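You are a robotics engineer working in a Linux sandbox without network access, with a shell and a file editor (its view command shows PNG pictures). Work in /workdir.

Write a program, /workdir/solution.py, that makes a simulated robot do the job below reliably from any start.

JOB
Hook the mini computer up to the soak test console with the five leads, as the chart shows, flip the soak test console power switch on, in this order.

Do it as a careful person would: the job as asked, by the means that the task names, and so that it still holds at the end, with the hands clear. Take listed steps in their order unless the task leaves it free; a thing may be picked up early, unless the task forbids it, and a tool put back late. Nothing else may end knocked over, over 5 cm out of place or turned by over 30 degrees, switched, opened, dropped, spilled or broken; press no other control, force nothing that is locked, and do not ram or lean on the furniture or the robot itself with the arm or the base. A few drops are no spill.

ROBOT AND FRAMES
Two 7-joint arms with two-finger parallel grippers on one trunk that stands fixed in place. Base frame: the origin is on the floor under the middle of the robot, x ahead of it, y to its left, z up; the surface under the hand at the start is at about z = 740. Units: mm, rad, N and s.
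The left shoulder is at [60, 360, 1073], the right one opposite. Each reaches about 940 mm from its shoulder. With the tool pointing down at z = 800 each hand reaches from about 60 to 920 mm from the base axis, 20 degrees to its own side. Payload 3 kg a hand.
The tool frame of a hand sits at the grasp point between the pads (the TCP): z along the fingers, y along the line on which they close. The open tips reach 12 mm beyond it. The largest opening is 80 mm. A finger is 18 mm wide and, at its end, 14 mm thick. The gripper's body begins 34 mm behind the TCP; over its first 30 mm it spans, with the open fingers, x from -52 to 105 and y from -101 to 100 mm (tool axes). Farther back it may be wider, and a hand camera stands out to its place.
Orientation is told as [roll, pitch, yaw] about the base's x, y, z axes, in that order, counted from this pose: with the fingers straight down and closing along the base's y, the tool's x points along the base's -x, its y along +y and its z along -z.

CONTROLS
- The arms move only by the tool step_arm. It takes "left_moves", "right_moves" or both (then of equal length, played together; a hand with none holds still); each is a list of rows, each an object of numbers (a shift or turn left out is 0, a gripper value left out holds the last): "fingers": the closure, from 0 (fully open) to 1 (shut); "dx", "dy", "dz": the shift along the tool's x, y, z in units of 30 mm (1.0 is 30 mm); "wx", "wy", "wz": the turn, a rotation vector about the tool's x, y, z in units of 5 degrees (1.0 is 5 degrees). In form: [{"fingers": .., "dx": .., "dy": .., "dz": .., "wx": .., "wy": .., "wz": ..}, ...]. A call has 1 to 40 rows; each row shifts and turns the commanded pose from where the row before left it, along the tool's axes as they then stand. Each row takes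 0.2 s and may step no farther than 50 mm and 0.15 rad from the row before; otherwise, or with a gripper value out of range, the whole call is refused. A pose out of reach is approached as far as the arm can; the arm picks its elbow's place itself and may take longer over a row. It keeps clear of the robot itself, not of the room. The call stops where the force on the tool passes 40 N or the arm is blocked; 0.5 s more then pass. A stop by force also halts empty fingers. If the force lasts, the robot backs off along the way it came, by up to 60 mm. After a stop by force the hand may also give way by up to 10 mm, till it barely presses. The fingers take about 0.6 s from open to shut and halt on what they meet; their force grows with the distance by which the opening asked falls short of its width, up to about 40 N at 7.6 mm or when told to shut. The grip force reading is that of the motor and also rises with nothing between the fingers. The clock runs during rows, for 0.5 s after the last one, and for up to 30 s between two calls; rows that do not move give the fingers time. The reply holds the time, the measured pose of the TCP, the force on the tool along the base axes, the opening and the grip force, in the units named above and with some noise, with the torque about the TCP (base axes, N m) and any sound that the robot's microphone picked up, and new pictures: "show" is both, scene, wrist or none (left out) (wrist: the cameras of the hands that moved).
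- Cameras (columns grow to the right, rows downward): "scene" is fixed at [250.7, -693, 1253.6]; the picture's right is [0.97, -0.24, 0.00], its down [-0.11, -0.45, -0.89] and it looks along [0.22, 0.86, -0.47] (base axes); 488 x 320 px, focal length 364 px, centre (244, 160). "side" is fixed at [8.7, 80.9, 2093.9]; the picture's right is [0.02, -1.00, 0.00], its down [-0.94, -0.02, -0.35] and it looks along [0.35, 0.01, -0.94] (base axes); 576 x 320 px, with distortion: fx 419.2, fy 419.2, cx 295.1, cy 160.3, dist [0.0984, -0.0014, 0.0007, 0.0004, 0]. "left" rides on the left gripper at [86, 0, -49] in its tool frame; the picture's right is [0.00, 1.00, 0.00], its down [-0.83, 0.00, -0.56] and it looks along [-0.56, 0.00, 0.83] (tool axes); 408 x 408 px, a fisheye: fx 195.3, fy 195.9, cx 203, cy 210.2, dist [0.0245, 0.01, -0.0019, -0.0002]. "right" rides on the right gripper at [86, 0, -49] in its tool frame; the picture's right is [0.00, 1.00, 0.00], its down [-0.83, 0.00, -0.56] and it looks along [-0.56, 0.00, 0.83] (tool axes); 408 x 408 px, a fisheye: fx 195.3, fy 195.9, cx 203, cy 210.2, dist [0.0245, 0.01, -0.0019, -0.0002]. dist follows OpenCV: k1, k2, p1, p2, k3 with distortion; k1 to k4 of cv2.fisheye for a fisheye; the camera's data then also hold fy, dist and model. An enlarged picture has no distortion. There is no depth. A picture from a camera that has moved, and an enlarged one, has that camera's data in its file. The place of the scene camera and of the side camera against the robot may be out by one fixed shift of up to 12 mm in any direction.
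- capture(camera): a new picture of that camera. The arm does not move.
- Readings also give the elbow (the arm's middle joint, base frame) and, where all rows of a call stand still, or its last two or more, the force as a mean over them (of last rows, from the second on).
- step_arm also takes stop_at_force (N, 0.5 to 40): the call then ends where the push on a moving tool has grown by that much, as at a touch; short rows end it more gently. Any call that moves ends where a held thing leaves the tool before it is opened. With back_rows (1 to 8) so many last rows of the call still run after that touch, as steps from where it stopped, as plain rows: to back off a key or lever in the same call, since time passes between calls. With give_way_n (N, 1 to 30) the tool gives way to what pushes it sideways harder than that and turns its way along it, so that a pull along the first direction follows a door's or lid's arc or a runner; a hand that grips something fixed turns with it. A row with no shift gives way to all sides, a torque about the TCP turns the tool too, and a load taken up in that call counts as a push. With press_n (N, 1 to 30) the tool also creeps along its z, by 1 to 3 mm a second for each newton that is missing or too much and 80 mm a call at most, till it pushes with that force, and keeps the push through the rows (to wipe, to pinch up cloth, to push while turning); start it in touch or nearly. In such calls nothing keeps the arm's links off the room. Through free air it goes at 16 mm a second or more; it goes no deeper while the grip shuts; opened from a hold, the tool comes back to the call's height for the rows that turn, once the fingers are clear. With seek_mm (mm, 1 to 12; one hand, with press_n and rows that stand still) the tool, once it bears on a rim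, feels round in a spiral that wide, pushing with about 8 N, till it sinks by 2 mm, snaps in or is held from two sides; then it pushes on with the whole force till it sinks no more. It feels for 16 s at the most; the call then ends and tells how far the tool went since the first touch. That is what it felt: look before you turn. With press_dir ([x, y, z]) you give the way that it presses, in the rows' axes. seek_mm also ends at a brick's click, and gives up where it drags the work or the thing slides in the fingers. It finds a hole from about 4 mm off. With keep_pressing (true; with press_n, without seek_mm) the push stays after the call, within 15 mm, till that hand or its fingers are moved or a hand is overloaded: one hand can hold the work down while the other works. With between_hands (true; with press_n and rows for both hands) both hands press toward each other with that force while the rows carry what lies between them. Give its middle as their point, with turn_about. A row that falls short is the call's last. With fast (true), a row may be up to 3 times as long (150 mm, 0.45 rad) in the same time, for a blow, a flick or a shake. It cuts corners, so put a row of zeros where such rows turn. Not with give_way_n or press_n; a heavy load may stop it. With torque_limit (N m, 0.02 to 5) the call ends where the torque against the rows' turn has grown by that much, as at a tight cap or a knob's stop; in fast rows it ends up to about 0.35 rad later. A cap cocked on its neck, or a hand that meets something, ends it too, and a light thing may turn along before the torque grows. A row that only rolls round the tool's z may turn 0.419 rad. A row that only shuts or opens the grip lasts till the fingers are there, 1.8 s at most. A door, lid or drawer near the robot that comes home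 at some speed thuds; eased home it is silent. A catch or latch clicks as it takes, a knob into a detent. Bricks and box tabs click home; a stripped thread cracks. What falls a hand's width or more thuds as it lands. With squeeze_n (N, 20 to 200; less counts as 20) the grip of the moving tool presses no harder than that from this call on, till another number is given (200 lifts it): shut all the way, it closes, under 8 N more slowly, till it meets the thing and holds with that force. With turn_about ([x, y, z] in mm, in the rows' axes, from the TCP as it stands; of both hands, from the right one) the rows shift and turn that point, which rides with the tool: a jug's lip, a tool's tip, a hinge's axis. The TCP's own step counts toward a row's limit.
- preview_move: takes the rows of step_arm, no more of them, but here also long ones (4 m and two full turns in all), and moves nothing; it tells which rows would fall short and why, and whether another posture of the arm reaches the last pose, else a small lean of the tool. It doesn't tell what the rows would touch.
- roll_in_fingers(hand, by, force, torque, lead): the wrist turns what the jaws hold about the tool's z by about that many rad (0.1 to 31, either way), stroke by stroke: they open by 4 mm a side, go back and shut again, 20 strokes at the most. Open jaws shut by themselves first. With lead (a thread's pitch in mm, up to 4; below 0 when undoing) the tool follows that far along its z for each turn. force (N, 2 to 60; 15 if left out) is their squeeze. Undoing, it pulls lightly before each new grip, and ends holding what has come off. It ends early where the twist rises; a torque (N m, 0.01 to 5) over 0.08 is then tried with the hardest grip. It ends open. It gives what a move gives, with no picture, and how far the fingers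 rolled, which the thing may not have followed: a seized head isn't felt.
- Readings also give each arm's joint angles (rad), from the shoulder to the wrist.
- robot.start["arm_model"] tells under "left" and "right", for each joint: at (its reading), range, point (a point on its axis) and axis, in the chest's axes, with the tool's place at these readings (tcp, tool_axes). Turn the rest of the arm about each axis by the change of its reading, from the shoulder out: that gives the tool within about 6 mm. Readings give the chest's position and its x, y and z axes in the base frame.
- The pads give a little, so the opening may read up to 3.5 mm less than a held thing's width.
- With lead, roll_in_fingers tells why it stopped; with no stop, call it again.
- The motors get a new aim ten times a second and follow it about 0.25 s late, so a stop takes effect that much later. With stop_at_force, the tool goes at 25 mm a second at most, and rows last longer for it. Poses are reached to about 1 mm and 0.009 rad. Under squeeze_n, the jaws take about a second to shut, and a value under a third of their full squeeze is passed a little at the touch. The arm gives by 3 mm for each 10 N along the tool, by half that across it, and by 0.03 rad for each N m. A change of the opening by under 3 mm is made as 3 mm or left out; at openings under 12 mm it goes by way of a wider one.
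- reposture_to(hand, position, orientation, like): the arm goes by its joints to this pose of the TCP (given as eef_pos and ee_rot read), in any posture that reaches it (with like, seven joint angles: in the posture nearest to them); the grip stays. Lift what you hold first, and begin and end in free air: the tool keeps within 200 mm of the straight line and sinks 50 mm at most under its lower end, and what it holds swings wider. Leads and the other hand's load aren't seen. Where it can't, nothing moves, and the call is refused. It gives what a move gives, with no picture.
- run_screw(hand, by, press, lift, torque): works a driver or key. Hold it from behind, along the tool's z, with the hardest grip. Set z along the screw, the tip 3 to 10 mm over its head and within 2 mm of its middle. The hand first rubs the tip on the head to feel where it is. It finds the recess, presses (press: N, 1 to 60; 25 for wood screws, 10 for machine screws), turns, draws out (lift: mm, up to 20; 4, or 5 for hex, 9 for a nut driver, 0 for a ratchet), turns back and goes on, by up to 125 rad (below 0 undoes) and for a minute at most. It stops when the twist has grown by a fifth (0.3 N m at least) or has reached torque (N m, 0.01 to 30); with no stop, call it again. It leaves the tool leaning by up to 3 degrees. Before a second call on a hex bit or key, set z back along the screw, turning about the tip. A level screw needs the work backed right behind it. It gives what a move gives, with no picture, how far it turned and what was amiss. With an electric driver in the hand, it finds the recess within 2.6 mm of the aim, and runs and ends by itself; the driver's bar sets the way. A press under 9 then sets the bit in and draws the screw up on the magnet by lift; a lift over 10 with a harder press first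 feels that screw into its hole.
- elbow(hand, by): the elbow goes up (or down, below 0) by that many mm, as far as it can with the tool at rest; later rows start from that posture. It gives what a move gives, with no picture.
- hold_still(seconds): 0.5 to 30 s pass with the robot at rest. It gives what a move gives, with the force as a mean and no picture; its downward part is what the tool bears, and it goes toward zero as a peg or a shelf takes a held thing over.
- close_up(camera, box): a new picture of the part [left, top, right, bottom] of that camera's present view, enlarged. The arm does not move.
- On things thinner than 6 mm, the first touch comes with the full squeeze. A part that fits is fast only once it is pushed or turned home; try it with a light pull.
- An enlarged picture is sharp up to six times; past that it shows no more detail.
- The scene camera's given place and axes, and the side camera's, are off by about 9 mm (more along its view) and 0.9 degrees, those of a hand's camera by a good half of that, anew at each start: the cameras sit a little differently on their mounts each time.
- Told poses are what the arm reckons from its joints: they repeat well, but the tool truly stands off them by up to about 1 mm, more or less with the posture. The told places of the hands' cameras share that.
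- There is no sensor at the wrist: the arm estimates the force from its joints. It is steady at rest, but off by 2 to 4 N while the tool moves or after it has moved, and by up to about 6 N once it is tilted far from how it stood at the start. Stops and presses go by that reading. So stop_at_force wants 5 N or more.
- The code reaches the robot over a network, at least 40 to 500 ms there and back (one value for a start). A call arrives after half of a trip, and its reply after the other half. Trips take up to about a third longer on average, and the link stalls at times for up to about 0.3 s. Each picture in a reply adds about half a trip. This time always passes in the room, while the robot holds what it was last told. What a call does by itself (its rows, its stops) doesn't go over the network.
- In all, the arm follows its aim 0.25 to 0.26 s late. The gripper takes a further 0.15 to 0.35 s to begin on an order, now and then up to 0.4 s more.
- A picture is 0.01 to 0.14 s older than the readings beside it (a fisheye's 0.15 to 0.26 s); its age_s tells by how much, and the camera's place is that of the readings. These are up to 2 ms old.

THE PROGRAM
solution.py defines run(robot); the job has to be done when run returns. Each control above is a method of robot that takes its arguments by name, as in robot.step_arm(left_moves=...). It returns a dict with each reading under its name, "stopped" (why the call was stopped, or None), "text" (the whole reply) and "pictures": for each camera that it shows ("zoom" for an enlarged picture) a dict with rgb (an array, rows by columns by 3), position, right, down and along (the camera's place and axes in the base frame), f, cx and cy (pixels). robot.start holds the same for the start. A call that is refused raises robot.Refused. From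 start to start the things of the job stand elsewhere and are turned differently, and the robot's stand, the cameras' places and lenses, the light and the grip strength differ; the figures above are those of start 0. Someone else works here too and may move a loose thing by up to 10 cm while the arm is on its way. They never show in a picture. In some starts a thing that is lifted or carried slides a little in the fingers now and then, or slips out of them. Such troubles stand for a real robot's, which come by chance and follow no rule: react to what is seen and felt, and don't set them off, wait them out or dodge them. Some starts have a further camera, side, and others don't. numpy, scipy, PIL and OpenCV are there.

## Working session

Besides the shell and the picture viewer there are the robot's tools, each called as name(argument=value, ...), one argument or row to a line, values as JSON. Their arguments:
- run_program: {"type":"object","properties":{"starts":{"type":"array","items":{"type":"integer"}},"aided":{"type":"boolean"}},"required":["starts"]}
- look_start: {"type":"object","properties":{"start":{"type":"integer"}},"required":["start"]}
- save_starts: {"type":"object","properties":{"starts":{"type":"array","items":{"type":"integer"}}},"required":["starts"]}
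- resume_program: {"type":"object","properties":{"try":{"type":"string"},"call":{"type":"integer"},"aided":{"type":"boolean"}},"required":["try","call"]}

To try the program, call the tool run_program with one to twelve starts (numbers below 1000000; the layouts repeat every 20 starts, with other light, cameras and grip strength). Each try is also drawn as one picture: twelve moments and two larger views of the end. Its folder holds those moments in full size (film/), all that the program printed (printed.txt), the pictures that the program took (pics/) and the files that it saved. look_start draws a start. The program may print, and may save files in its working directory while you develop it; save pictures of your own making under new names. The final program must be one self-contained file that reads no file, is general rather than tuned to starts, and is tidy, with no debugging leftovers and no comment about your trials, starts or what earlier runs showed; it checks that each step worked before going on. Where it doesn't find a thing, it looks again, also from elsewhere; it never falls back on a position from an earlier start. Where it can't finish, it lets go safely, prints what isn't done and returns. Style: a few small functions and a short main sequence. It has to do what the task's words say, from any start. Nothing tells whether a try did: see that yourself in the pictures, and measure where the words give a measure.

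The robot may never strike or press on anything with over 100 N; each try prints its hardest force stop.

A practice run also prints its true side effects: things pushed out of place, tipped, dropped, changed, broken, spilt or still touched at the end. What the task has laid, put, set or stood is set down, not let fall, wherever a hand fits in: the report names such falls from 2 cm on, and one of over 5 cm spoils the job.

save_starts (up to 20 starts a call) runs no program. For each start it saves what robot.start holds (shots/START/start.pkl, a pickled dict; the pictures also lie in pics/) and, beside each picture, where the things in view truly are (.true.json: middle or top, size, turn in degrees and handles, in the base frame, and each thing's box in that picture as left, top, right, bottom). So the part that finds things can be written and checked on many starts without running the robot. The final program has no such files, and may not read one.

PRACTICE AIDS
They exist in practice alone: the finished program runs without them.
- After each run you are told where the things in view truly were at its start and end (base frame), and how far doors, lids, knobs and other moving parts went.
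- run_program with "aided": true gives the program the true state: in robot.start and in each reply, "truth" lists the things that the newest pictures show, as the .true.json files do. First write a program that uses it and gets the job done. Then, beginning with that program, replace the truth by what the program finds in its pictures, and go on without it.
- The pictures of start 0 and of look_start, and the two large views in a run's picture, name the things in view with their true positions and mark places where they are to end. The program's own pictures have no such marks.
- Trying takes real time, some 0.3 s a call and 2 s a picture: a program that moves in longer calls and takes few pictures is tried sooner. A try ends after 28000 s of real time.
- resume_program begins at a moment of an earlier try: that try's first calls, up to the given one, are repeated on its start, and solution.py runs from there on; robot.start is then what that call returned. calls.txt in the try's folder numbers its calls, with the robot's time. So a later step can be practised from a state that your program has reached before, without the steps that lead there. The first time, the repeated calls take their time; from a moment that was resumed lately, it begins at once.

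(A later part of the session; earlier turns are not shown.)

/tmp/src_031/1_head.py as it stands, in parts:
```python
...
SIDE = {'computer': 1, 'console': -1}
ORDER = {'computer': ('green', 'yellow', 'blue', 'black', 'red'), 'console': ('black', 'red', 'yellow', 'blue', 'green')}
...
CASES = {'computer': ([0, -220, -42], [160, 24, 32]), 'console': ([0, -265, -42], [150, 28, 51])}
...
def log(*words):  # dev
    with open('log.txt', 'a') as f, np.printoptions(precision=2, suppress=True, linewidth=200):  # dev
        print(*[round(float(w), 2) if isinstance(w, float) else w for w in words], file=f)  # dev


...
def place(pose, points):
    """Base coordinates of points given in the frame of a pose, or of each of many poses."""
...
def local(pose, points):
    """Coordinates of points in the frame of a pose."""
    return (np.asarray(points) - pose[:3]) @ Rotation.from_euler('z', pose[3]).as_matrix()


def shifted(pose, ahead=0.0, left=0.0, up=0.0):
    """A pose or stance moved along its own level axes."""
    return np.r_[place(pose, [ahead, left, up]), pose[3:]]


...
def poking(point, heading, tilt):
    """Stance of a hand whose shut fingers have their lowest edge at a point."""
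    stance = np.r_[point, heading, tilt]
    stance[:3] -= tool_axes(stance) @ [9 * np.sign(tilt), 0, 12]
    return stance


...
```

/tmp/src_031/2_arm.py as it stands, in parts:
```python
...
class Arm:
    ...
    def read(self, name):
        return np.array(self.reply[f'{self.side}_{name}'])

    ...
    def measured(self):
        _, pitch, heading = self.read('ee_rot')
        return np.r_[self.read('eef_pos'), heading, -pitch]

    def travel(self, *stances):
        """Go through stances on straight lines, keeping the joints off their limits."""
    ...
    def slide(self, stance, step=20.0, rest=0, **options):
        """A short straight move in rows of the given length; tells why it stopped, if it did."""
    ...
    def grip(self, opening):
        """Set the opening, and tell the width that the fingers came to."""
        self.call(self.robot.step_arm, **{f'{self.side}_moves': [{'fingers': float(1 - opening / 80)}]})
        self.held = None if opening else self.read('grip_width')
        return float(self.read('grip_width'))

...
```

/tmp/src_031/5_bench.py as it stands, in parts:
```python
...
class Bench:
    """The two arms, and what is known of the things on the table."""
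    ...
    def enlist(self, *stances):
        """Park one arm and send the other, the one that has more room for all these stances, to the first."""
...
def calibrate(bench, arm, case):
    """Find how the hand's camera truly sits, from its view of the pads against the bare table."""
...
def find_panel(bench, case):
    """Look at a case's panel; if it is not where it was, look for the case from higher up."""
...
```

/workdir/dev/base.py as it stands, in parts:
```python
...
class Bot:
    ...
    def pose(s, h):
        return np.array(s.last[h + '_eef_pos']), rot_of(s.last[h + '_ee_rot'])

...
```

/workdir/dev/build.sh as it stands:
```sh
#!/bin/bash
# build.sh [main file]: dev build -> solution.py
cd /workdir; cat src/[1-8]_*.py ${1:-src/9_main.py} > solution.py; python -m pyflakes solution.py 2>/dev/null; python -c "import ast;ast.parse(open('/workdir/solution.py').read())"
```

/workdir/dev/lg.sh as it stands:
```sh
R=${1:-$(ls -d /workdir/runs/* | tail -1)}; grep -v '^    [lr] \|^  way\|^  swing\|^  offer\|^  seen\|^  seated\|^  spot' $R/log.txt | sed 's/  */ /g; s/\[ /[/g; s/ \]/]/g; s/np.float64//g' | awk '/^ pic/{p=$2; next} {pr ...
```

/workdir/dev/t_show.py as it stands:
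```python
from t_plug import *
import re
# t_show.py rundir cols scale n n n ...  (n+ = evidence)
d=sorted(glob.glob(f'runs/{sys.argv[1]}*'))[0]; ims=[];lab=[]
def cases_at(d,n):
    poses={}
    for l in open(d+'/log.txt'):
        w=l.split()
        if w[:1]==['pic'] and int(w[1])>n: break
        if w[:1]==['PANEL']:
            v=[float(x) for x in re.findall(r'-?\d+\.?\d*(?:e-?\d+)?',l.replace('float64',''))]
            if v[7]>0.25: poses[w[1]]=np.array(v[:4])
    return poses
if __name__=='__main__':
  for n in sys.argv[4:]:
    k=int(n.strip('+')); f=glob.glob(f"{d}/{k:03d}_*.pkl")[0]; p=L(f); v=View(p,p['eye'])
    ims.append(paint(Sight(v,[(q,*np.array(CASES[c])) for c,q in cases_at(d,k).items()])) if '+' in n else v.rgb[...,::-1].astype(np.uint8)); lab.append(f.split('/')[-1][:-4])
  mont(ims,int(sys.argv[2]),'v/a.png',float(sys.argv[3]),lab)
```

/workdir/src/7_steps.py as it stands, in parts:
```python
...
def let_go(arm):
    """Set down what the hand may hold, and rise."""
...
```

run_program(
  starts=[37,25,30,35,39,24,33,22,27,38],
  aided=true,
)

```text
start 37: the program ran to its end; ended at 1040 s after 608 calls; force stops 2, the hardest at 46 N; side effects: none; picture: runs/031_start37/film.png
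truly, at the start (base frame, mm): red power lead middle [399.0, -15.0, 744.0]; red power plug middle [332.0, 210.0, 746.0], turned 7.0 degrees; red power plug middle [439.0, -242.0, 746.0], turned 174.0 degrees; black video lead middle [401.0, 22.0, 743.0]; black video plug middle [436.0, 255.0, 745.0], turned -9.0 degrees; black video plug middle [369.0, -212.0, 745.0], turned 174.0 degrees; blue usb lead middle [270.0, -4.0, 742.0]; blue usb plug middle [280.0, 233.0, 745.0], turned -2.0 degrees; blue usb plug middle [260.0, -241.0, 745.0], turned 178.0 degrees; yellow network lead middle [369.0, -46.0, 743.0]; yellow network plug middle [405.0, 187.0, 747.0], turned -7.0 degrees; yellow network plug middle [338.0, -281.0, 746.0], turned 171.0 degrees; green sound lead middle [357.0, 187.0, 742.0]; green sound plug middle [388.0, 424.0, 745.0], turned -7.0 degrees; green sound plug middle [328.0, -51.0, 745.0], turned 173.0 degrees; soak test console power switch middle [525.0, -167.0, 839.0], turned to -0.0 degrees (shut 0.0, open 26.0)
truly, at the end (base frame, mm): red power lead middle [386.0, 158.0, 764.0]; red power plug middle [484.0, 319.0, 782.0], turned -89.0 degrees; red power plug middle [484.0, 6.0, 782.0], turned -90.0 degrees; black video lead middle [374.0, 149.0, 757.0]; black video plug middle [482.0, 285.0, 782.0], turned -90.0 degrees; black video plug middle [482.0, 42.0, 782.0], turned -90.0 degrees; blue usb lead middle [386.0, 56.0, 766.0]; blue usb plug middle [483.0, 215.0, 782.0], turned -89.0 degrees; blue usb plug middle [483.0, -97.0, 782.0], turned -90.0 degrees; yellow network lead middle [375.0, 49.0, 758.0]; yellow network plug middle [486.0, 182.0, 782.0], turned -88.0 degrees; yellow network plug middle [486.0, -62.0, 782.0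], turned -90.0 degrees; green sound lead middle [379.0, 8.0, 760.0]; green sound plug middle [487.0, 123.0, 782.0], turned -90.0 degrees; green sound plug middle [487.0, -131.0, 782.0], turned -90.0 degrees; soak test console power switch middle [535.0, -163.0, 839.0], turned to 26.0 degrees (shut 0.0, open 26.0)
truly, parts that move: soak test console power switch turns from 0 (shut) to 26 (open) degrees: -0 at the start, -0 to 26 on the way, 26 at the end

start 25: the program ran to its end; ended at 1014 s after 624 calls; force stops 0; side effects: none; picture: runs/031_start25/film.png
truly, at the start (base frame, mm): red power lead middle [482.0, 64.0, 742.0]; red power plug middle [487.0, 301.0, 746.0], turned -1.0 degrees; red power plug middle [477.0, -174.0, 746.0], turned 179.0 degrees; black video lead middle [516.0, 127.0, 744.0]; black video plug middle [538.0, 363.0, 745.0], turned -1.0 degrees; black video plug middle [449.0, -100.0, 746.0], turned 150.0 degrees; blue usb lead middle [368.0, 88.0, 742.0]; blue usb plug middle [369.0, 325.0, 745.0], turned 0.0 degrees; blue usb plug middle [367.0, -150.0, 745.0], turned 180.0 degrees; yellow network lead middle [506.0, -7.0, 744.0]; yellow network plug middle [519.0, 220.0, 746.0], turned -22.0 degrees; yellow network plug middle [542.0, -238.0, 746.0], turned -178.0 degrees; green sound lead middle [411.0, 86.0, 742.0]; green sound plug middle [412.0, 325.0, 745.0], turned 0.0 degrees; green sound plug middle [409.0, -153.0, 745.0], turned 180.0 degrees; soak test console power switch middle [620.0, -162.0, 839.0], turned to -0.0 degrees (shut 0.0, open 26.0)
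truly, at the end (base frame, mm): red power lead middle [490.0, 152.0, 750.0]; red power plug middle [584.0, 334.0, 782.0], turned -90.0 degrees; red power plug middle [477.0, -84.0, 746.0], turned 179.0 degrees; black video lead middle [469.0, 161.0, 752.0]; black video plug middle [582.0, 301.0, 781.0], turned -90.0 degrees; black video plug middle [456.0, -62.0, 745.0], turned 168.0 degrees; blue usb lead middle [410.0, 130.0, 751.0]; blue usb plug middle [583.0, 231.0, 782.0], turned -90.0 degrees; blue usb plug middle [366.0, -78.0, 745.0], turned -172.0 degrees; yellow network lead middle [497.0, 27.0, 751.0]; yellow network plug middle [586.0, 197.0, 782.0], turned -88.0 degrees; yellow network plug middle [485.0, -202.0, 746.0], turned 173.0 degrees; green sound lead middle [422.0, 57.0, 751.0]; green sound plug middle [587.0, 139.0, 782.0], turned -90.0 degrees; green sound plug middle [409.0, -147.0, 746.0], turned -167.0 degrees; soak test console power switch middle [633.0, -165.0, 839.0], turned to -0.0 degrees (shut 0.0, open 26.0)
truly, parts that move: soak test console power switch turns from 0 (shut) to 26 (open) degrees: -0 at the start, -0 to -0 on the way, -0 at the end
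Stopped, as the hand came down on something. Not done: the black lead is not in the console, the red lead is not in the console, the yellow lead is not in the console, the blue lead is not in the console, the green lead is not in the console, the console is not switched on

start 30: the program ran to its end; ended at 1546 s after 1022 calls; force stops 1, the hardest at 74 N; side effects: none; picture: runs/031_start30/film.png
truly, at the start (base frame, mm): red power lead middle [358.0, 123.0, 745.0]; red power plug middle [349.0, 358.0, 746.0], turned 1.0 degrees; red power plug middle [393.0, -110.0, 747.0], turned -163.0 degrees; black video lead middle [437.0, 174.0, 742.0]; black video plug middle [438.0, 413.0, 745.0], turned 0.0 degrees; black video plug middle [436.0, -64.0, 745.0], turned 180.0 degrees; blue usb lead middle [288.0, 33.0, 742.0]; blue usb plug middle [272.0, 270.0, 745.0], turned 4.0 degrees; blue usb plug middle [303.0, -204.0, 745.0], turned -176.0 degrees; yellow network lead middle [377.0, 25.0, 743.0]; yellow network plug middle [390.0, 259.0, 746.0], turned 1.0 degrees; yellow network plug middle [366.0, -212.0, 746.0], turned 179.0 degrees; green sound lead middle [350.0, 181.0, 743.0]; green sound plug middle [398.0, 411.0, 745.0], turned -8.0 degrees; green sound plug middle [315.0, -49.0, 745.0], turned -179.0 degrees; soak test console power switch middle [505.0, -116.0, 839.0], turned to -0.0 degrees (shut 0.0, open 26.0)
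truly, at the end (base frame, mm): red power lead middle [398.0, 203.0, 765.0]; red power plug middle [480.0, 378.0, 782.0], turned -89.0 degrees; red power plug middle [482.0, 47.0, 782.0], turned 87.0 degrees; black video lead middle [378.0, 227.0, 759.0]; black video plug middle [479.0, 345.0, 782.0], turned -91.0 degrees; black video plug middle [482.0, 84.0, 782.0], turned -91.0 degrees; blue usb lead middle [389.0, 112.0, 763.0]; blue usb plug middle [480.0, 274.0, 782.0], turned -88.0 degrees; blue usb plug middle [481.0, -55.0, 782.0], turned -91.0 degrees; yellow network lead middle [421.0, 93.0, 765.0]; yellow network plug middle [483.0, 241.0, 782.0], turned -88.0 degrees; yellow network plug middle [484.0, -20.0, 782.0], turned -90.0 degrees; green sound lead middle [416.0, 83.0, 771.0]; green sound plug middle [484.0, 183.0, 782.0], turned -90.0 degrees; green sound plug middle [484.0, -89.0, 782.0], turned 89.0 degrees; soak test console power switch middle [532.0, -122.0, 839.0], turned to 26.0 degrees (shut 0.0, open 26.0)
truly, parts that move: soak test console power switch turns from 0 (shut) to 26 (open) degrees: -0 at the start, -0 to 26 on the way, 26 at the end

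start 35: the program ran to its end; ended at 1072 s after 716 calls; force stops 3, the hardest at 48 N; side effects: none; picture: runs/031_start35/film.png
truly, at the start (base frame, mm): red power lead middle [461.0, 124.0, 743.0]; red power plug middle [449.0, 359.0, 746.0], turned -5.0 degrees; red power plug middle [460.0, -110.0, 746.0], turned 171.0 degrees; black video lead middle [510.0, 143.0, 742.0]; black video plug middle [497.0, 379.0, 745.0], turned 2.0 degrees; black video plug middle [527.0, -93.0, 745.0], turned -175.0 degrees; blue usb lead middle [373.0, 125.0, 742.0]; blue usb plug middle [391.0, 362.0, 745.0], turned -4.0 degrees; blue usb plug middle [355.0, -112.0, 745.0], turned 176.0 degrees; yellow network lead middle [472.0, 60.0, 745.0]; yellow network plug middle [492.0, 291.0, 749.0], turned 4.0 degrees; yellow network plug middle [419.0, -167.0, 746.0], turned 167.0 degrees; green sound lead middle [513.0, 235.0, 743.0]; green sound plug middle [458.0, 466.0, 745.0], turned 11.0 degrees; green sound plug middle [562.0, 4.0, 745.0], turned -171.0 degrees; soak test console power switch middle [632.0, -125.0, 839.0], turned to -0.0 degrees (shut 0.0, open 26.0)
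truly, at the end (base frame, mm): red power lead middle [491.0, 187.0, 763.0]; red power plug middle [584.0, 361.0, 782.0], turned -89.0 degrees; red power plug middle [584.0, 44.0, 782.0], turned -91.0 degrees; black video lead middle [478.0, 181.0, 756.0]; black video plug middle [582.0, 327.0, 781.0], turned -88.0 degrees; black video plug middle [582.0, 80.0, 782.0], turned -89.0 degrees; blue usb lead middle [487.0, 96.0, 766.0]; blue usb plug middle [583.0, 258.0, 782.0], turned -90.0 degrees; blue usb plug middle [583.0, -59.0, 782.0], turned -90.0 degrees; yellow network lead middle [475.0, 87.0, 757.0]; yellow network plug middle [586.0, 224.0, 782.0], turned -88.0 degrees; yellow network plug middle [586.0, -24.0, 782.0], turned -90.0 degrees; green sound lead middle [492.0, 66.0, 762.0]; green sound plug middle [587.0, 166.0, 782.0], turned -90.0 degrees; green sound plug middle [587.0, -93.0, 782.0], turned -91.0 degrees; soak test console power switch middle [635.0, -125.0, 839.0], turned to 26.0 degrees (shut 0.0, open 26.0)
truly, parts that move: soak test console power switch turns from 0 (shut) to 26 (open) degrees: -0 at the start, -0 to 26 on the way, 26 at the end

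start 39: the program ran to its end; ended at 917 s after 610 calls; force stops 1, the hardest at 40 N; side effects: none; picture: runs/031_start39/film.png
truly, at the start (base frame, mm): red power lead middle [481.0, -64.0, 743.0]; red power plug middle [454.0, 170.0, 746.0], turned 3.0 degrees; red power plug middle [506.0, -298.0, 746.0], turned -175.0 degrees; black video lead middle [536.0, 124.0, 742.0]; black video plug middle [553.0, 361.0, 745.0], turned -4.0 degrees; black video plug middle [519.0, -114.0, 745.0], turned 175.0 degrees; blue usb lead middle [367.0, 73.0, 742.0]; blue usb plug middle [358.0, 311.0, 745.0], turned 2.0 degrees; blue usb plug middle [377.0, -164.0, 745.0], turned -178.0 degrees; yellow network lead middle [500.0, 35.0, 743.0]; yellow network plug middle [492.0, 274.0, 746.0], turned 0.0 degrees; yellow network plug middle [521.0, -201.0, 747.0], turned -168.0 degrees; green sound lead middle [410.0, -10.0, 742.0]; green sound plug middle [409.0, 229.0, 745.0], turned 0.0 degrees; green sound plug middle [411.0, -249.0, 745.0], turned -180.0 degrees; soak test console power switch middle [613.0, -153.0, 839.0], turned to -0.0 degrees (shut 0.0, open 26.0)
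truly, at the end (base frame, mm): red power lead middle [451.0, 176.0, 753.0]; red power plug middle [584.0, 337.0, 782.0], turned -90.0 degrees; red power plug middle [414.0, -53.0, 746.0], turned 176.0 degrees; black video lead middle [443.0, 180.0, 751.0]; black video plug middle [582.0, 303.0, 781.0], turned -90.0 degrees; black video plug middle [398.0, -38.0, 748.0], turned 167.0 degrees; blue usb lead middle [423.0, 106.0, 752.0]; blue usb plug middle [583.0, 233.0, 781.0], turned -90.0 degrees; blue usb plug middle [377.0, -112.0, 745.0], turned -177.0 degrees; yellow network lead middle [450.0, 65.0, 751.0]; yellow network plug middle [586.0, 200.0, 782.0], turned -90.0 degrees; yellow network plug middle [476.0, -147.0, 746.0], turned -154.0 degrees; green sound lead middle [429.0, 34.0, 751.0]; green sound plug middle [587.0, 141.0, 782.0], turned -90.0 degrees; green sound plug middle [411.0, -181.0, 746.0], turned -173.0 degrees; soak test console power switch middle [633.0, -157.0, 839.0], turned to -0.0 degrees (shut 0.0, open 26.0)
truly, parts that move: soak test console power switch turns from 0 (shut) to 26 (open) degrees: -0 at the start, -0 to -0 on the way, -0 at the end
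Stopped, as the hand came down on something. Not done: the black lead is not in the console, the red lead is not in the console, the yellow lead is not in the console, the blue lead is not in the console, the green lead is not in the console, the console is not switched on

start 24: the program ran to its end; ended at 1116 s after 726 calls; force stops 2, the hardest at 104 N; side effects: none; picture: runs/031_start24/film.png
truly, at the start (base frame, mm): red power lead middle [570.0, 122.0, 742.0]; red power plug middle [566.0, 357.0, 746.0], turned 2.0 degrees; red power plug middle [579.0, -114.0, 746.0], turned -173.0 degrees; black video lead middle [606.0, 219.0, 742.0]; black video plug middle [596.0, 453.0, 745.0], turned -1.0 degrees; black video plug middle [615.0, -16.0, 745.0], turned -179.0 degrees; blue usb lead middle [432.0, 105.0, 742.0]; blue usb plug middle [413.0, 342.0, 745.0], turned 4.0 degrees; blue usb plug middle [450.0, -131.0, 745.0], turned -176.0 degrees; yellow network lead middle [548.0, 184.0, 742.0]; yellow network plug middle [551.0, 423.0, 746.0], turned 0.0 degrees; yellow network plug middle [549.0, -55.0, 746.0], turned 180.0 degrees; green sound lead middle [462.0, 223.0, 742.0]; green sound plug middle [464.0, 462.0, 745.0], turned 0.0 degrees; green sound plug middle [461.0, -15.0, 745.0], turned 180.0 degrees; soak test console power switch middle [662.0, -68.0, 839.0], turned to -0.0 degrees (shut 0.0, open 26.0)
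truly, at the end (base frame, mm): red power lead middle [539.0, 261.0, 762.0]; red power plug middle [634.0, 428.0, 782.0], turned -89.0 degrees; red power plug middle [627.0, 98.0, 782.0], turned -91.0 degrees; black video lead middle [522.0, 259.0, 756.0]; black video plug middle [632.0, 394.0, 781.0], turned -90.0 degrees; black video plug middle [626.0, 134.0, 781.0], turned -90.0 degrees; blue usb lead middle [538.0, 156.0, 766.0]; blue usb plug middle [633.0, 324.0, 782.0], turned -89.0 degrees; blue usb plug middle [628.0, -5.0, 782.0], turned -90.0 degrees; yellow network lead middle [526.0, 165.0, 758.0]; yellow network plug middle [636.0, 291.0, 782.0], turned -90.0 degrees; yellow network plug middle [631.0, 30.0, 782.0], turned -91.0 degrees; green sound lead middle [527.0, 102.0, 759.0]; green sound plug middle [637.0, 232.0, 782.0], turned -90.0 degrees; green sound plug middle [632.0, -39.0, 782.0], turned -90.0 degrees; soak test console power switch middle [680.0, -71.0, 839.0], turned to 26.0 degrees (shut 0.0, open 26.0)
truly, parts that move: soak test console power switch turns from 0 (shut) to 26 (open) degrees: -0 at the start, -0 to 26 on the way, 26 at the end

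start 33: the program ran to its end; ended at 995 s after 634 calls; force stops 2, the hardest at 40 N; side effects: none; picture: runs/031_start33/film.png
truly, at the start (base frame, mm): red power lead middle [395.0, -48.0, 743.0]; red power plug middle [361.0, 185.0, 746.0], turned 9.0 degrees; red power plug middle [444.0, -279.0, 746.0], turned -166.0 degrees; black video lead middle [412.0, 53.0, 742.0]; black video plug middle [396.0, 289.0, 745.0], turned 4.0 degrees; black video plug middle [468.0, -174.0, 745.0], turned -154.0 degrees; blue usb lead middle [296.0, 43.0, 742.0]; blue usb plug middle [257.0, 269.0, 745.0], turned 5.0 degrees; blue usb plug middle [323.0, -184.0, 745.0], turned 170.0 degrees; yellow network lead middle [390.0, -70.0, 743.0]; yellow network plug middle [389.0, 168.0, 747.0], turned 0.0 degrees; yellow network plug middle [397.0, -310.0, 746.0], turned 180.0 degrees; green sound lead middle [292.0, -51.0, 743.0]; green sound plug middle [311.0, 186.0, 745.0], turned -6.0 degrees; green sound plug middle [272.0, -287.0, 745.0], turned 175.0 degrees; soak test console power switch middle [520.0, -231.0, 839.0], turned to -0.0 degrees (shut 0.0, open 26.0)
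truly, at the end (base frame, mm): red power lead middle [391.0, 99.0, 765.0]; red power plug middle [484.0, 267.0, 782.0], turned -90.0 degrees; red power plug middle [481.0, -63.0, 782.0], turned -90.0 degrees; black video lead middle [372.0, 95.0, 756.0]; black video plug middle [482.0, 233.0, 781.0], turned -88.0 degrees; black video plug middle [479.0, -28.0, 782.0], turned -89.0 degrees; blue usb lead middle [391.0, -5.0, 766.0]; blue usb plug middle [483.0, 163.0, 782.0], turned -90.0 degrees; blue usb plug middle [482.0, -167.0, 782.0], turned -89.0 degrees; yellow network lead middle [377.0, -3.0, 757.0]; yellow network plug middle [486.0, 130.0, 782.0], turned -89.0 degrees; yellow network plug middle [485.0, -132.0, 782.0], turned -89.0 degrees; green sound lead middle [379.0, -64.0, 761.0]; green sound plug middle [487.0, 71.0, 782.0], turned -90.0 degrees; green sound plug middle [486.0, -201.0, 782.0], turned -89.0 degrees; soak test console power switch middle [534.0, -232.0, 839.0], turned to 26.0 degrees (shut 0.0, open 26.0)
truly, parts that move: soak test console power switch turns from 0 (shut) to 26 (open) degrees: -0 at the start, -0 to 26 on the way, 26 at the end

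start 22: the program ran to its end; ended at 1282 s after 798 calls; force stops 1, the hardest at 41 N; side effects: none; picture: runs/031_start22/film.png
truly, at the start (base frame, mm): red power lead middle [371.0, 54.0, 742.0]; red power plug middle [368.0, 291.0, 746.0], turned 1.0 degrees; red power plug middle [374.0, -184.0, 746.0], turned -179.0 degrees; black video lead middle [434.0, 51.0, 743.0]; black video plug middle [431.0, 288.0, 745.0], turned 0.0 degrees; black video plug middle [461.0, -184.0, 746.0], turned -167.0 degrees; blue usb lead middle [282.0, 12.0, 743.0]; blue usb plug middle [296.0, 248.0, 749.0], turned -5.0 degrees; blue usb plug middle [280.0, -226.0, 745.0], turned 180.0 degrees; yellow network lead middle [424.0, -37.0, 744.0]; yellow network plug middle [404.0, 198.0, 747.0], turned 4.0 degrees; yellow network plug middle [442.0, -272.0, 746.0], turned -175.0 degrees; green sound lead middle [301.0, 146.0, 742.0]; green sound plug middle [297.0, 384.0, 745.0], turned 0.0 degrees; green sound plug middle [302.0, -91.0, 745.0], turned -180.0 degrees; soak test console power switch middle [520.0, -177.0, 839.0], turned to -0.0 degrees (shut 0.0, open 26.0)
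truly, at the end (base frame, mm): red power lead middle [386.0, 148.0, 760.0]; red power plug middle [484.0, 306.0, 782.0], turned -89.0 degrees; red power plug middle [484.0, -5.0, 782.0], turned -91.0 degrees; black video lead middle [371.0, 146.0, 758.0]; black video plug middle [482.0, 272.0, 782.0], turned -90.0 degrees; black video plug middle [482.0, 30.0, 781.0], turned -89.0 degrees; blue usb lead middle [385.0, 43.0, 766.0]; blue usb plug middle [483.0, 202.0, 782.0], turned -90.0 degrees; blue usb plug middle [483.0, -109.0, 782.0], turned -90.0 degrees; yellow network lead middle [374.0, 38.0, 757.0]; yellow network plug middle [485.0, 168.0, 782.0], turned -87.0 degrees; yellow network plug middle [486.0, -74.0, 782.0], turned -90.0 degrees; green sound lead middle [376.0, -12.0, 760.0]; green sound plug middle [486.0, 110.0, 782.0], turned -90.0 degrees; green sound plug middle [487.0, -143.0, 782.0], turned -90.0 degrees; soak test console power switch middle [535.0, -175.0, 839.0], turned to 26.0 degrees (shut 0.0, open 26.0)
truly, parts that move: soak test console power switch turns from 0 (shut) to 26 (open) degrees: -0 at the start, -0 to 26 on the way, 26 at the end

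start 27: the program ran to its end; ended at 1221 s after 800 calls; force stops 3, the hardest at 84 N; side effects: none; picture: runs/031_start27/film.png
truly, at the start (base frame, mm): red power lead middle [381.0, 174.0, 743.0]; red power plug middle [395.0, 409.0, 746.0], turned -8.0 degrees; red power plug middle [368.0, -62.0, 746.0], turned 178.0 degrees; black video lead middle [430.0, 169.0, 743.0]; black video plug middle [440.0, 404.0, 745.0], turned -3.0 degrees; black video plug middle [416.0, -66.0, 745.0], turned 177.0 degrees; blue usb lead middle [270.0, 135.0, 742.0]; blue usb plug middle [282.0, 372.0, 745.0], turned -3.0 degrees; blue usb plug middle [258.0, -103.0, 745.0], turned 177.0 degrees; yellow network lead middle [450.0, 74.0, 743.0]; yellow network plug middle [464.0, 304.0, 746.0], turned -14.0 degrees; yellow network plug middle [483.0, -158.0, 747.0], turned -172.0 degrees; green sound lead middle [394.0, 267.0, 743.0]; green sound plug middle [424.0, 501.0, 745.0], turned -3.0 degrees; green sound plug middle [387.0, 34.0, 746.0], turned -168.0 degrees; soak test console power switch middle [504.0, -59.0, 839.0], turned to -0.0 degrees (shut 0.0, open 26.0)
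truly, at the end (base frame, mm): red power lead middle [387.0, 247.0, 759.0]; red power plug middle [484.0, 418.0, 782.0], turned -89.0 degrees; red power plug middle [482.0, 111.0, 782.0], turned -92.0 degrees; black video lead middle [377.0, 243.0, 758.0]; black video plug middle [482.0, 384.0, 782.0], turned -89.0 degrees; black video plug middle [481.0, 145.0, 782.0], turned -88.0 degrees; blue usb lead middle [381.0, 161.0, 764.0]; blue usb plug middle [483.0, 314.0, 782.0], turned -89.0 degrees; blue usb plug middle [479.0, 8.0, 782.0], turned -92.0 degrees; yellow network lead middle [385.0, 144.0, 757.0]; yellow network plug middle [486.0, 282.0, 782.0], turned -91.0 degrees; yellow network plug middle [483.0, 42.0, 782.0], turned -91.0 degrees; green sound lead middle [388.0, 133.0, 762.0]; green sound plug middle [486.0, 223.0, 782.0], turned -90.0 degrees; green sound plug middle [481.0, -27.0, 782.0], turned -92.0 degrees; soak test console power switch middle [528.0, -60.0, 839.0], turned to 26.0 degrees (shut 0.0, open 26.0)
truly, parts that move: soak test console power switch turns from 0 (shut) to 26 (open) degrees: -0 at the start, -0 to 26 on the way, 26 at the end

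start 38: the program ran to its end; ended at 975 s after 675 calls; force stops 1, the hardest at 40 N; side effects: none; picture: runs/031_start38/film.png
truly, at the start (base frame, mm): red power lead middle [407.0, 61.0, 743.0]; red power plug middle [351.0, 287.0, 753.0], turned 26.0 degrees; red power plug middle [423.0, -176.0, 746.0], turned -177.0 degrees; black video lead middle [489.0, 155.0, 742.0]; black video plug middle [496.0, 393.0, 745.0], turned -2.0 degrees; black video plug middle [481.0, -84.0, 745.0], turned 177.0 degrees; blue usb lead middle [332.0, 83.0, 742.0]; blue usb plug middle [345.0, 320.0, 745.0], turned -3.0 degrees; blue usb plug middle [320.0, -154.0, 745.0], turned 177.0 degrees; yellow network lead middle [461.0, 63.0, 742.0]; yellow network plug middle [465.0, 301.0, 746.0], turned -2.0 degrees; yellow network plug middle [460.0, -176.0, 746.0], turned 179.0 degrees; green sound lead middle [391.0, 215.0, 742.0]; green sound plug middle [432.0, 450.0, 745.0], turned -10.0 degrees; green sound plug middle [350.0, -21.0, 745.0], turned 170.0 degrees; soak test console power switch middle [573.0, -120.0, 839.0], turned to -0.0 degrees (shut 0.0, open 26.0)
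truly, at the end (base frame, mm): red power lead middle [437.0, 207.0, 765.0]; red power plug middle [534.0, 370.0, 782.0], turned -89.0 degrees; red power plug middle [534.0, 52.0, 782.0], turned -90.0 degrees; black video lead middle [424.0, 206.0, 757.0]; black video plug middle [532.0, 337.0, 781.0], turned -90.0 degrees; black video plug middle [531.0, 87.0, 781.0], turned -87.0 degrees; blue usb lead middle [438.0, 105.0, 766.0]; blue usb plug middle [533.0, 267.0, 782.0], turned -90.0 degrees; blue usb plug middle [533.0, -51.0, 782.0], turned -90.0 degrees; yellow network lead middle [425.0, 105.0, 757.0]; yellow network plug middle [536.0, 233.0, 782.0], turned -88.0 degrees; yellow network plug middle [536.0, -16.0, 782.0], turned -90.0 degrees; green sound lead middle [429.0, 54.0, 761.0]; green sound plug middle [537.0, 175.0, 782.0], turned -90.0 degrees; green sound plug middle [537.0, -85.0, 782.0], turned -90.0 degrees; soak test console power switch middle [585.0, -117.0, 839.0], turned to 26.0 degrees (shut 0.0, open 26.0)
truly, parts that move: soak test console power switch turns from 0 (shut) to 26 (open) degrees: -0 at the start, -0 to 26 on the way, 26 at the end
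```

```bash
cd /workdir
python dev/sm.py 031 0; for s in 24 27 30 35 37 33 22 38 39; do awk -v S=$s '/^  pic/{p=$2" "$3} /^STEP/{s=$2" "$3" "$4} /passed its limit/ && /^    [lr] /{print S, p, s, $0}' runs/031_start$s/log.txt | sed 's/  */ /g; s/ q \[[^]]*\]//; s/ F \[[^]]*\]//; s/(.* hand): the force on the tool passed its limit//; s/(the readings.*after the//' | cut -c1-190; done
```

```text
031_start22 Myel Mbla Mbla Mred Rbla Sgre Pgre Syel Pyel ~ Sblu Pblu Pbla Pred Mred Pred |Myel Mred Rbla Sbla Pbla ~ ! Pbla Sred Pred Syel Pyel Mgre Sblu Pblu Sgre Pgre sw sw END 1281.6
031_start24 Myel Rred Mbla Sgre Pgre ~ Pyel Myel Pyel Mred Mbla Sblu Pblu Pbla Mbla Pbla Sred Pred |Myel Rred Mred Rbla Pbla Sred Pred Syel Pyel Mgre Sblu Pblu Sgre Pgre sw sw END 1115.4
031_start25 Myel Mbla Mbla Rbla Sgre Pgre Syel ! Pyel Sblu Pblu Mred Pbla Mbla Pbla Sred Pred |Myel Sbla ! Pbla Mbla ! Sbla ! Pbla Mbla ! Sbla ! Pbla Mbla ! Sbla ! Pbla Mbla ! Sbla ! Pbla Mbla ! Sbla ! Pbla Mbla ! Sbla ! Pbla Mbla ! END 1013.8
031_start27 Mred Mbla Ryel ! Ryel Mgre Sgre Pgre ~ Pyel Sblu Pblu Pbla Pred |Mred Rbla Ryel Sbla Pbla ~ ! Sbla Pbla Sred Pred Mgre Syel Pyel Mgre Sblu Pblu Sgre Pgre sw sw END 1221.4
031_start30 Myel Mgre Mbla Sgre Pgre Syel Pyel Sblu Pblu Pbla Mbla Pbla Sred Pred |Mred Rbla Sbla Mgre ! Mgre ! Mgre ! Pbla ~ Mgre Sred Pred Myel Pyel Myel Rgre ! Rgre ! Rgre ! Rgre Syel Syel Pyel Myel Syel ! Pyel Sblu Pblu Mgre Pgre Mgre Pgre sw sw END 1546.1
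031_start33 Myel Mbla Sgre Pgre Syel Pyel Mred Sblu Pblu Pbla Sred Pred |Mred Myel Rbla Mbla Pbla Sred Pred Syel Pyel Sblu Pblu Sgre Pgre sw sw END 994.5
031_start35 Myel Mbla Sgre Pgre Syel Pyel Sblu Pblu Pbla Mbla Pbla Sred Pred |Mbla Mred Mred Rgre Pbla Mgre Rgre Sred Mgre Pred Syel Pyel Sblu Pblu Pgre sw sw END 1071.6
031_start37 Myel Mred Rbla Pgre Pyel Sblu Pblu Pbla Mbla Pbla Sred Pred |Mred Sbla Pbla Pred Syel Pyel Mgre Sblu Pblu Sgre Pgre sw sw END 1039.8
031_start38 Ryel Mbla Pgre ~ Pyel Mred Sblu Pblu Pbla Mbla Pbla Sred Pred |Myel Mred Rbla Sbla Pbla ~ Sred Pred Syel Pyel Mgre Sblu Pblu Sgre Pgre sw sw END 975.1
031_start39 Myel Mbla Mred Sgre Pgre Pyel Sblu Pblu Pbla Mbla Pbla Sred Pred |Myel Mbla Sbla ! Pbla Mbla ! Sbla ! Pbla Mbla ! Sbla ! Pbla Mbla ! Sbla ! Pbla Mbla ! Sbla ! Pbla Mbla ! Sbla ! Pbla Mbla ! Sbla ! Pbla Mbla ! Sbla ! END 917.3
24 4 panel l step 38.9 [629. -57.2 798.2] [ 0. -0.44 -0.05] w 1.3 stopped in row 28  at 104 N (the readings are from after th 
24 4 panel l step 47.4 [627.9 96.6 799.9] [ 0. -0.44 -0.04] w 0.0 stopped in row 22  at 40 N  
27 4 panel l step 40.9 [474.1 -51.6 800.4] [-0. -0.45 -0.02] w 0.0 stopped in row 31  at 84 N  
27 4 panel l step 49.9 [468.6 102. 799.3] [ 0. -0.44 -0.02] w 0.0 stopped in row 25  at 40 N  
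27 64 held_black plug_in black console l step 742.7 [472.1 148.5 787.4] [-0. -0.2 0.01] w 20.2 stopped in row 12  at 41 N  
30 5 panel l step 87.0 [480. 214. 798.2] [ 0.01 -0.45 -0.09] w 0.7 stopped in row 28  at 74 N  
35 4 panel l step 43.9 [585.9 38.1 798.6] [ 0. -0.44 0. ] w 10.0 stopped in row 18  at 41 N  
35 5 panel l step 67.5 [568.9 341.3 800.3] [-0. -0.44 0.02] w 2.2 stopped in row 23  at 40 N  
35 67 hover_green move green console l step 687.8 [559.6 -44.3 760.7] [ 0. -0.33 -0.19] w 10.4 stopped in row 1  at 48 N  
37 5 panel l step 90.1 [479.2 151.5 797.5] [ 0.01 -0.45 -0.06] w 0.0 stopped in row 30  at 46 N  
37 51 hover_black stage black console r step 628.4 [ 373.1 -104.3 756.7] [ 0. -0. -1.48] w 20.0 stopped in row 6  at 40 N  
33 5 panel l step 79.3 [475.8 236.5 800.8] [-0.01 -0.45 0.07] w 0.1 stopped in row 25  at 40 N  
33 5 panel l step 88.5 [484. 84.8 801.3] [-0. -0.45 0.07] w 0.0 stopped in row 22  at 40 N  
22 70 held_black plug_in black console l step 848.2 [472.3 37. 792.8] [ 0.01 -0.19 0.02] w 20.2 stopped in row 14  at 41 N  
38 4 panel l step 47.5 [518.2 39.8 798.2] [ 0.01 -0.45 0.07] w 1.0 stopped in row 20  at 40 N  
39 4 panel l step 44.8 [584.6 9.3 798.6] [ 0.01 -0.44 -0.05] w 9.8 stopped in row 24  at 40 N  
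```

```bash
cd /workdir; for s in 24 27 30 35 25; do echo "== $s"; grep -B1 -A1 "SQUARE" runs/031_start$s/log.txt | grep -v "^--" | sed 's/  */ /g; s/ q \[[^]]*\]//; s/(.* hand): the force on the tool//; s/(the readings.*after the//; s/changed by.*//' | cut -c1-120 | grep -v "step.*w [0-9.]* *$"; grep PANEL runs/031_start$s/log.txt | head -4 | sed 's/  */ /g' | cut -c1-90; done
```

```text
== 24
 l step 38.9 [629. -57.2 798.2] [ 0. -0.44 -0.05] F [ 1.1 -2.1 -1.9] w 1.3 stopped in row 28  passed its limit at 104 N 
 SQUARE console [28.69 0. 0. ] [ 1.1 -2.1 -1.9]
 l step 47.4 [627.9 96.6 799.9] [ 0. -0.44 -0.04] F [-0.1 -3.1 0.7] w 0.0 stopped in row 22  passed its limit at 40 N  
 SQUARE console [19.78 -0. 0. ] [-0.1 -3.1 0.7]
 SQUARE computer [19.35 -0. 0. ] [-0.1 -2.2 1.9]
 SQUARE computer [28.74 0. 0. ] [-1.6 -2.5 1.2]
PANEL console [637.44 139.71 782. -0.05] moved [15.44 1.71 0. ] 0.569327 left
PANEL computer [641.61 431.78 782. -0.05] moved [ 5.04 -5.34 0. ] 0.5112432 left
PANEL console [641.77 134.69 782. 0. ] moved [ 4.57 -4.79 0. ] 0.6017655 left
PANEL computer [649.41 427.38 782. -0.01] moved [ 7.99 -4.04 0. ] 0.51441646 left
== 27
 l step 40.9 [474.1 -51.6 800.4] [-0. -0.45 -0.02] F [-1.7 1. -3.6] w 0.0 stopped in row 31  passed its limit at 84 N  
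 SQUARE console [33.4 -0. 0. ] [-1.7 1. -3.6]
 l step 49.9 [468.6 102. 799.3] [ 0. -0.44 -0.02] F [-1.4 0.3 -1.6] w 0.0 stopped in row 25  passed its limit at 40 N  
 SQUARE console [25.03 0. 0. ] [-1.4 0.3 -1.6]
 SQUARE computer [32.51 -0. 0. ] [ 0.1 1.8 -0.1]
 SQUARE computer [30.61 -0. 0. ] [-0.1 1.1 -0.9]
PANEL console [471.51 145.78 782. -0.02] moved [4.51 0.78 0. ] 0.4689686 left
PANEL computer [472.69 416.11 782. -0.01] moved [3.21 0.33 0. ] 0.43796915 left
PANEL console [476.83 139.81 782. 0.05] moved [ 5.43 -5.87 0. ] 0.48727286 left
PANEL computer [493.53 419.15 782. -0.04] moved [20.81 3.22 0. ] 0.44555378 left
== 30
 SQUARE console [35.58 0. 0. ] [-3.3 1.1 0.8]
 SQUARE console [27.31 0. 0. ] [-4.5 0.1 2.1]
 SQUARE computer [19.98 -0. 0. ] [-3.2 -0.5 -2.8]
 l step 87.0 [480. 214. 798.2] [ 0.01 -0.45 -0.09] F [-1. 0.5 -0.5] w 0.7 stopped in row 28  passed its limit at 74 N  
 SQUARE computer [31.63 0. 0. ] [-1. 0.5 -0.5]
PANEL console [483.83 89.14 782. -0.08] moved [7.83 7.14 0. ] 0.609686 left
PANEL computer [491.49 387.23 782. -0.09] moved [0.57 2.8 0. ] 0.574204 left
PANEL console [492.96 82.89 782. -0.01] moved [ 9.58 -5.55 0. ] 0.63698316 left
PANEL computer [495.47 380.09 782. -0.03] moved [ 4.62 -6.74 0. ] 0.5827859 left
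== 35
 SQUARE console [15.03 -0. 0. ] [-0.1 0.8 0.3]
 l step 43.9 [585.9 38.1 798.6] [ 0. -0.44 0. ] F [-1.6 0.3 0.1] w 10.0 stopped in row 18  passed its limit at 41 N  
 SQUARE console [14.46 0. 0. ] [-1.6 0.3 0.1]
 l step 67.5 [568.9 341.3 800.3] [-0. -0.44 0.02] F [-1.5 0.4 -0.3] w 2.2 stopped in row 23  passed its limit at 40 N  
 SQUARE computer [24.27 0. 0. ] [-1.5 0.4 -0.3]
 SQUARE computer [34.04 -0. 0. ] [-5. 1.1 1.9]
PANEL console [598.72 82.61 782. -0. ] moved [10.72 4.61 0. ] 0.6527325 left
PANEL computer [571.24 362.84 782. 0.02] moved [-3.72 -8.22 0. ] 0.5939741 left
PANEL console [599.68 82.72 782. -0. ] moved [0.96 0.11 0. ] 0.63883924 left
PANEL computer [588.55 359.07 782. 0.05] moved [17.21 -4.18 0. ] 0.61819035 left
== 25
 SQUARE console [25. 0. 0.] [-3.8 1.8 3.5]
 SQUARE console [16.62 -0. 0. ] [-1.3 -0.2 -1.4]
 SQUARE computer [30.03 -0. 0. ] [-0.2 0. 0.2]
 SQUARE computer [37.51 0. 0. ] [-2.1 0. -0.9]
PANEL console [597.77 42.26 782. -0.05] moved [11.77 4.26 0. ] 0.63001287 left
PANEL computer [578.1 335.31 782. -0.02] moved [0.33 3.3 0. ] 0.6009962 left
PANEL console [599.98 37.19 782. -0. ] moved [ 2.48 -4.94 0. ] 0.64691377 left
PANEL computer [598.79 331.65 782. -0. ] moved [20.75 -3.28 0. ] 0.60755795 left
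```

```bash
cd /workdir; cat > dev/main_sq.py <<'EOF'
def nudge(bench, case, left, kind, **options):
    pose, (low, high) = bench.cases[case], CASES[case]
    u = (low[1] + high[1]) / 2 + left
    if kind == 'C':
        stance = poking(place(pose, [-26, u, high[2] - 15]), pose[3] + SIDE[case] * np.pi / 2, 0)
    elif kind == 'D':
        stance = poking(place(pose, [-30, u, high[2] - 30]), pose[3], 0.06)
    else:
        stance = poking(place(pose, [-30, u, 2]), pose[3], 0.45)
    way = np.r_[np.cos(pose[3]), np.sin(pose[3]), 0, 0, 0]
    arm = bench.arm
    if getattr(bench, 'kind', None) != (kind, case):
        let_go(arm)
        ends = [stance + [*(s * way[[1, 0]] * [-1, 1]), 0, 0, 0] for s in (-left - 100, -left + 100)]
        arm = bench.enlist(shifted(stance, up=70), stance, *ends)
        arm.grip(0 if kind in 'AC' else 24)
    bench.kind = kind, case
    arm.travel(stance)
    stop = arm.slide(stance + 48 * way, **options)
    log('NUDGE', kind, case, left, (arm.stance - stance) @ way, local(pose, arm.read('eef_pos'))[1] - u, arm.read('grip_width'), ([w for w in (stop or '').split('limit at ')[1:]] or [''])[0][:5])
    arm.stance = arm.measured() if 'give_way_n' in options else arm.stance
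    arm.slide(stance)


def run(robot):
    bench = Bench(robot)
    try:
        for arm, case in zip(bench.arms, ORDER):
            calibrate(bench, arm, case)
        for case in ORDER:
            find_panel(bench, case)
        for case in ORDER:
            for options in {}, {'give_way_n': 3}:
                for left in 90, -90:
                    nudge(bench, case, SIDE[case] * left, 'C', step=1.25, stop_at_force=20, **options)
                let_go(bench.arm)
                bench.kind = None
                find_panel(bench, case)
        for kind in 'CBDA':
            for left in np.linspace(-95, 95, 8):
                nudge(bench, 'console', left, kind, step=1.3, stop_at_force=26)
    except Exception:
        import traceback
        log('TROUBLE CRASH', traceback.format_exc())
        print('CRASH')
EOF
bash dev/build.sh dev/main_sq.py; python dev/t_show.py 031_start25 3 0.9 50 54 55 56 57 58 2>&1 | tail -1; bash dev/lg.sh runs/031_start25 150 | grep -v "fit z\|PANEL\|empty" | grep -A14 "STEP move yellow console"
```

```text
59:STEP move yellow console 0 607.5
60: hover yellow [-2.76 -1.14 0.] -0.03 1.02 truly [-0.68 0.65 -0.5 0.01]
60: held yellow Grip(back=2, height=4.0, tilt=-0.55, skew=-0.55) 0.0 -1.4
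60: to [-115. -252. -35.5] -1.61 Grip(back=2, height=(4.0), tilt=-0.55, skew=0)
62: covered black [0.26]
62:STEP stage black console 0 645.1
63: hover black [-1.07 -0.06 0.] 0.12 0.96 truly [0.7 -0.07 -0.5 0.02]
63:TROUBLE the hand came down on something
65: covered black [0.25]
65:STEP plug_in black console 0 674.5
65:STEP move black console 0 674.5
66: hover black [-1.52 -4.4 0.] -0.04 0.82 truly [0.31 1.46 -0.5 0.06]
66:TROUBLE the hand came down on something
68: covered black [0.26]
68:STEP stage black console 1 697.8
```

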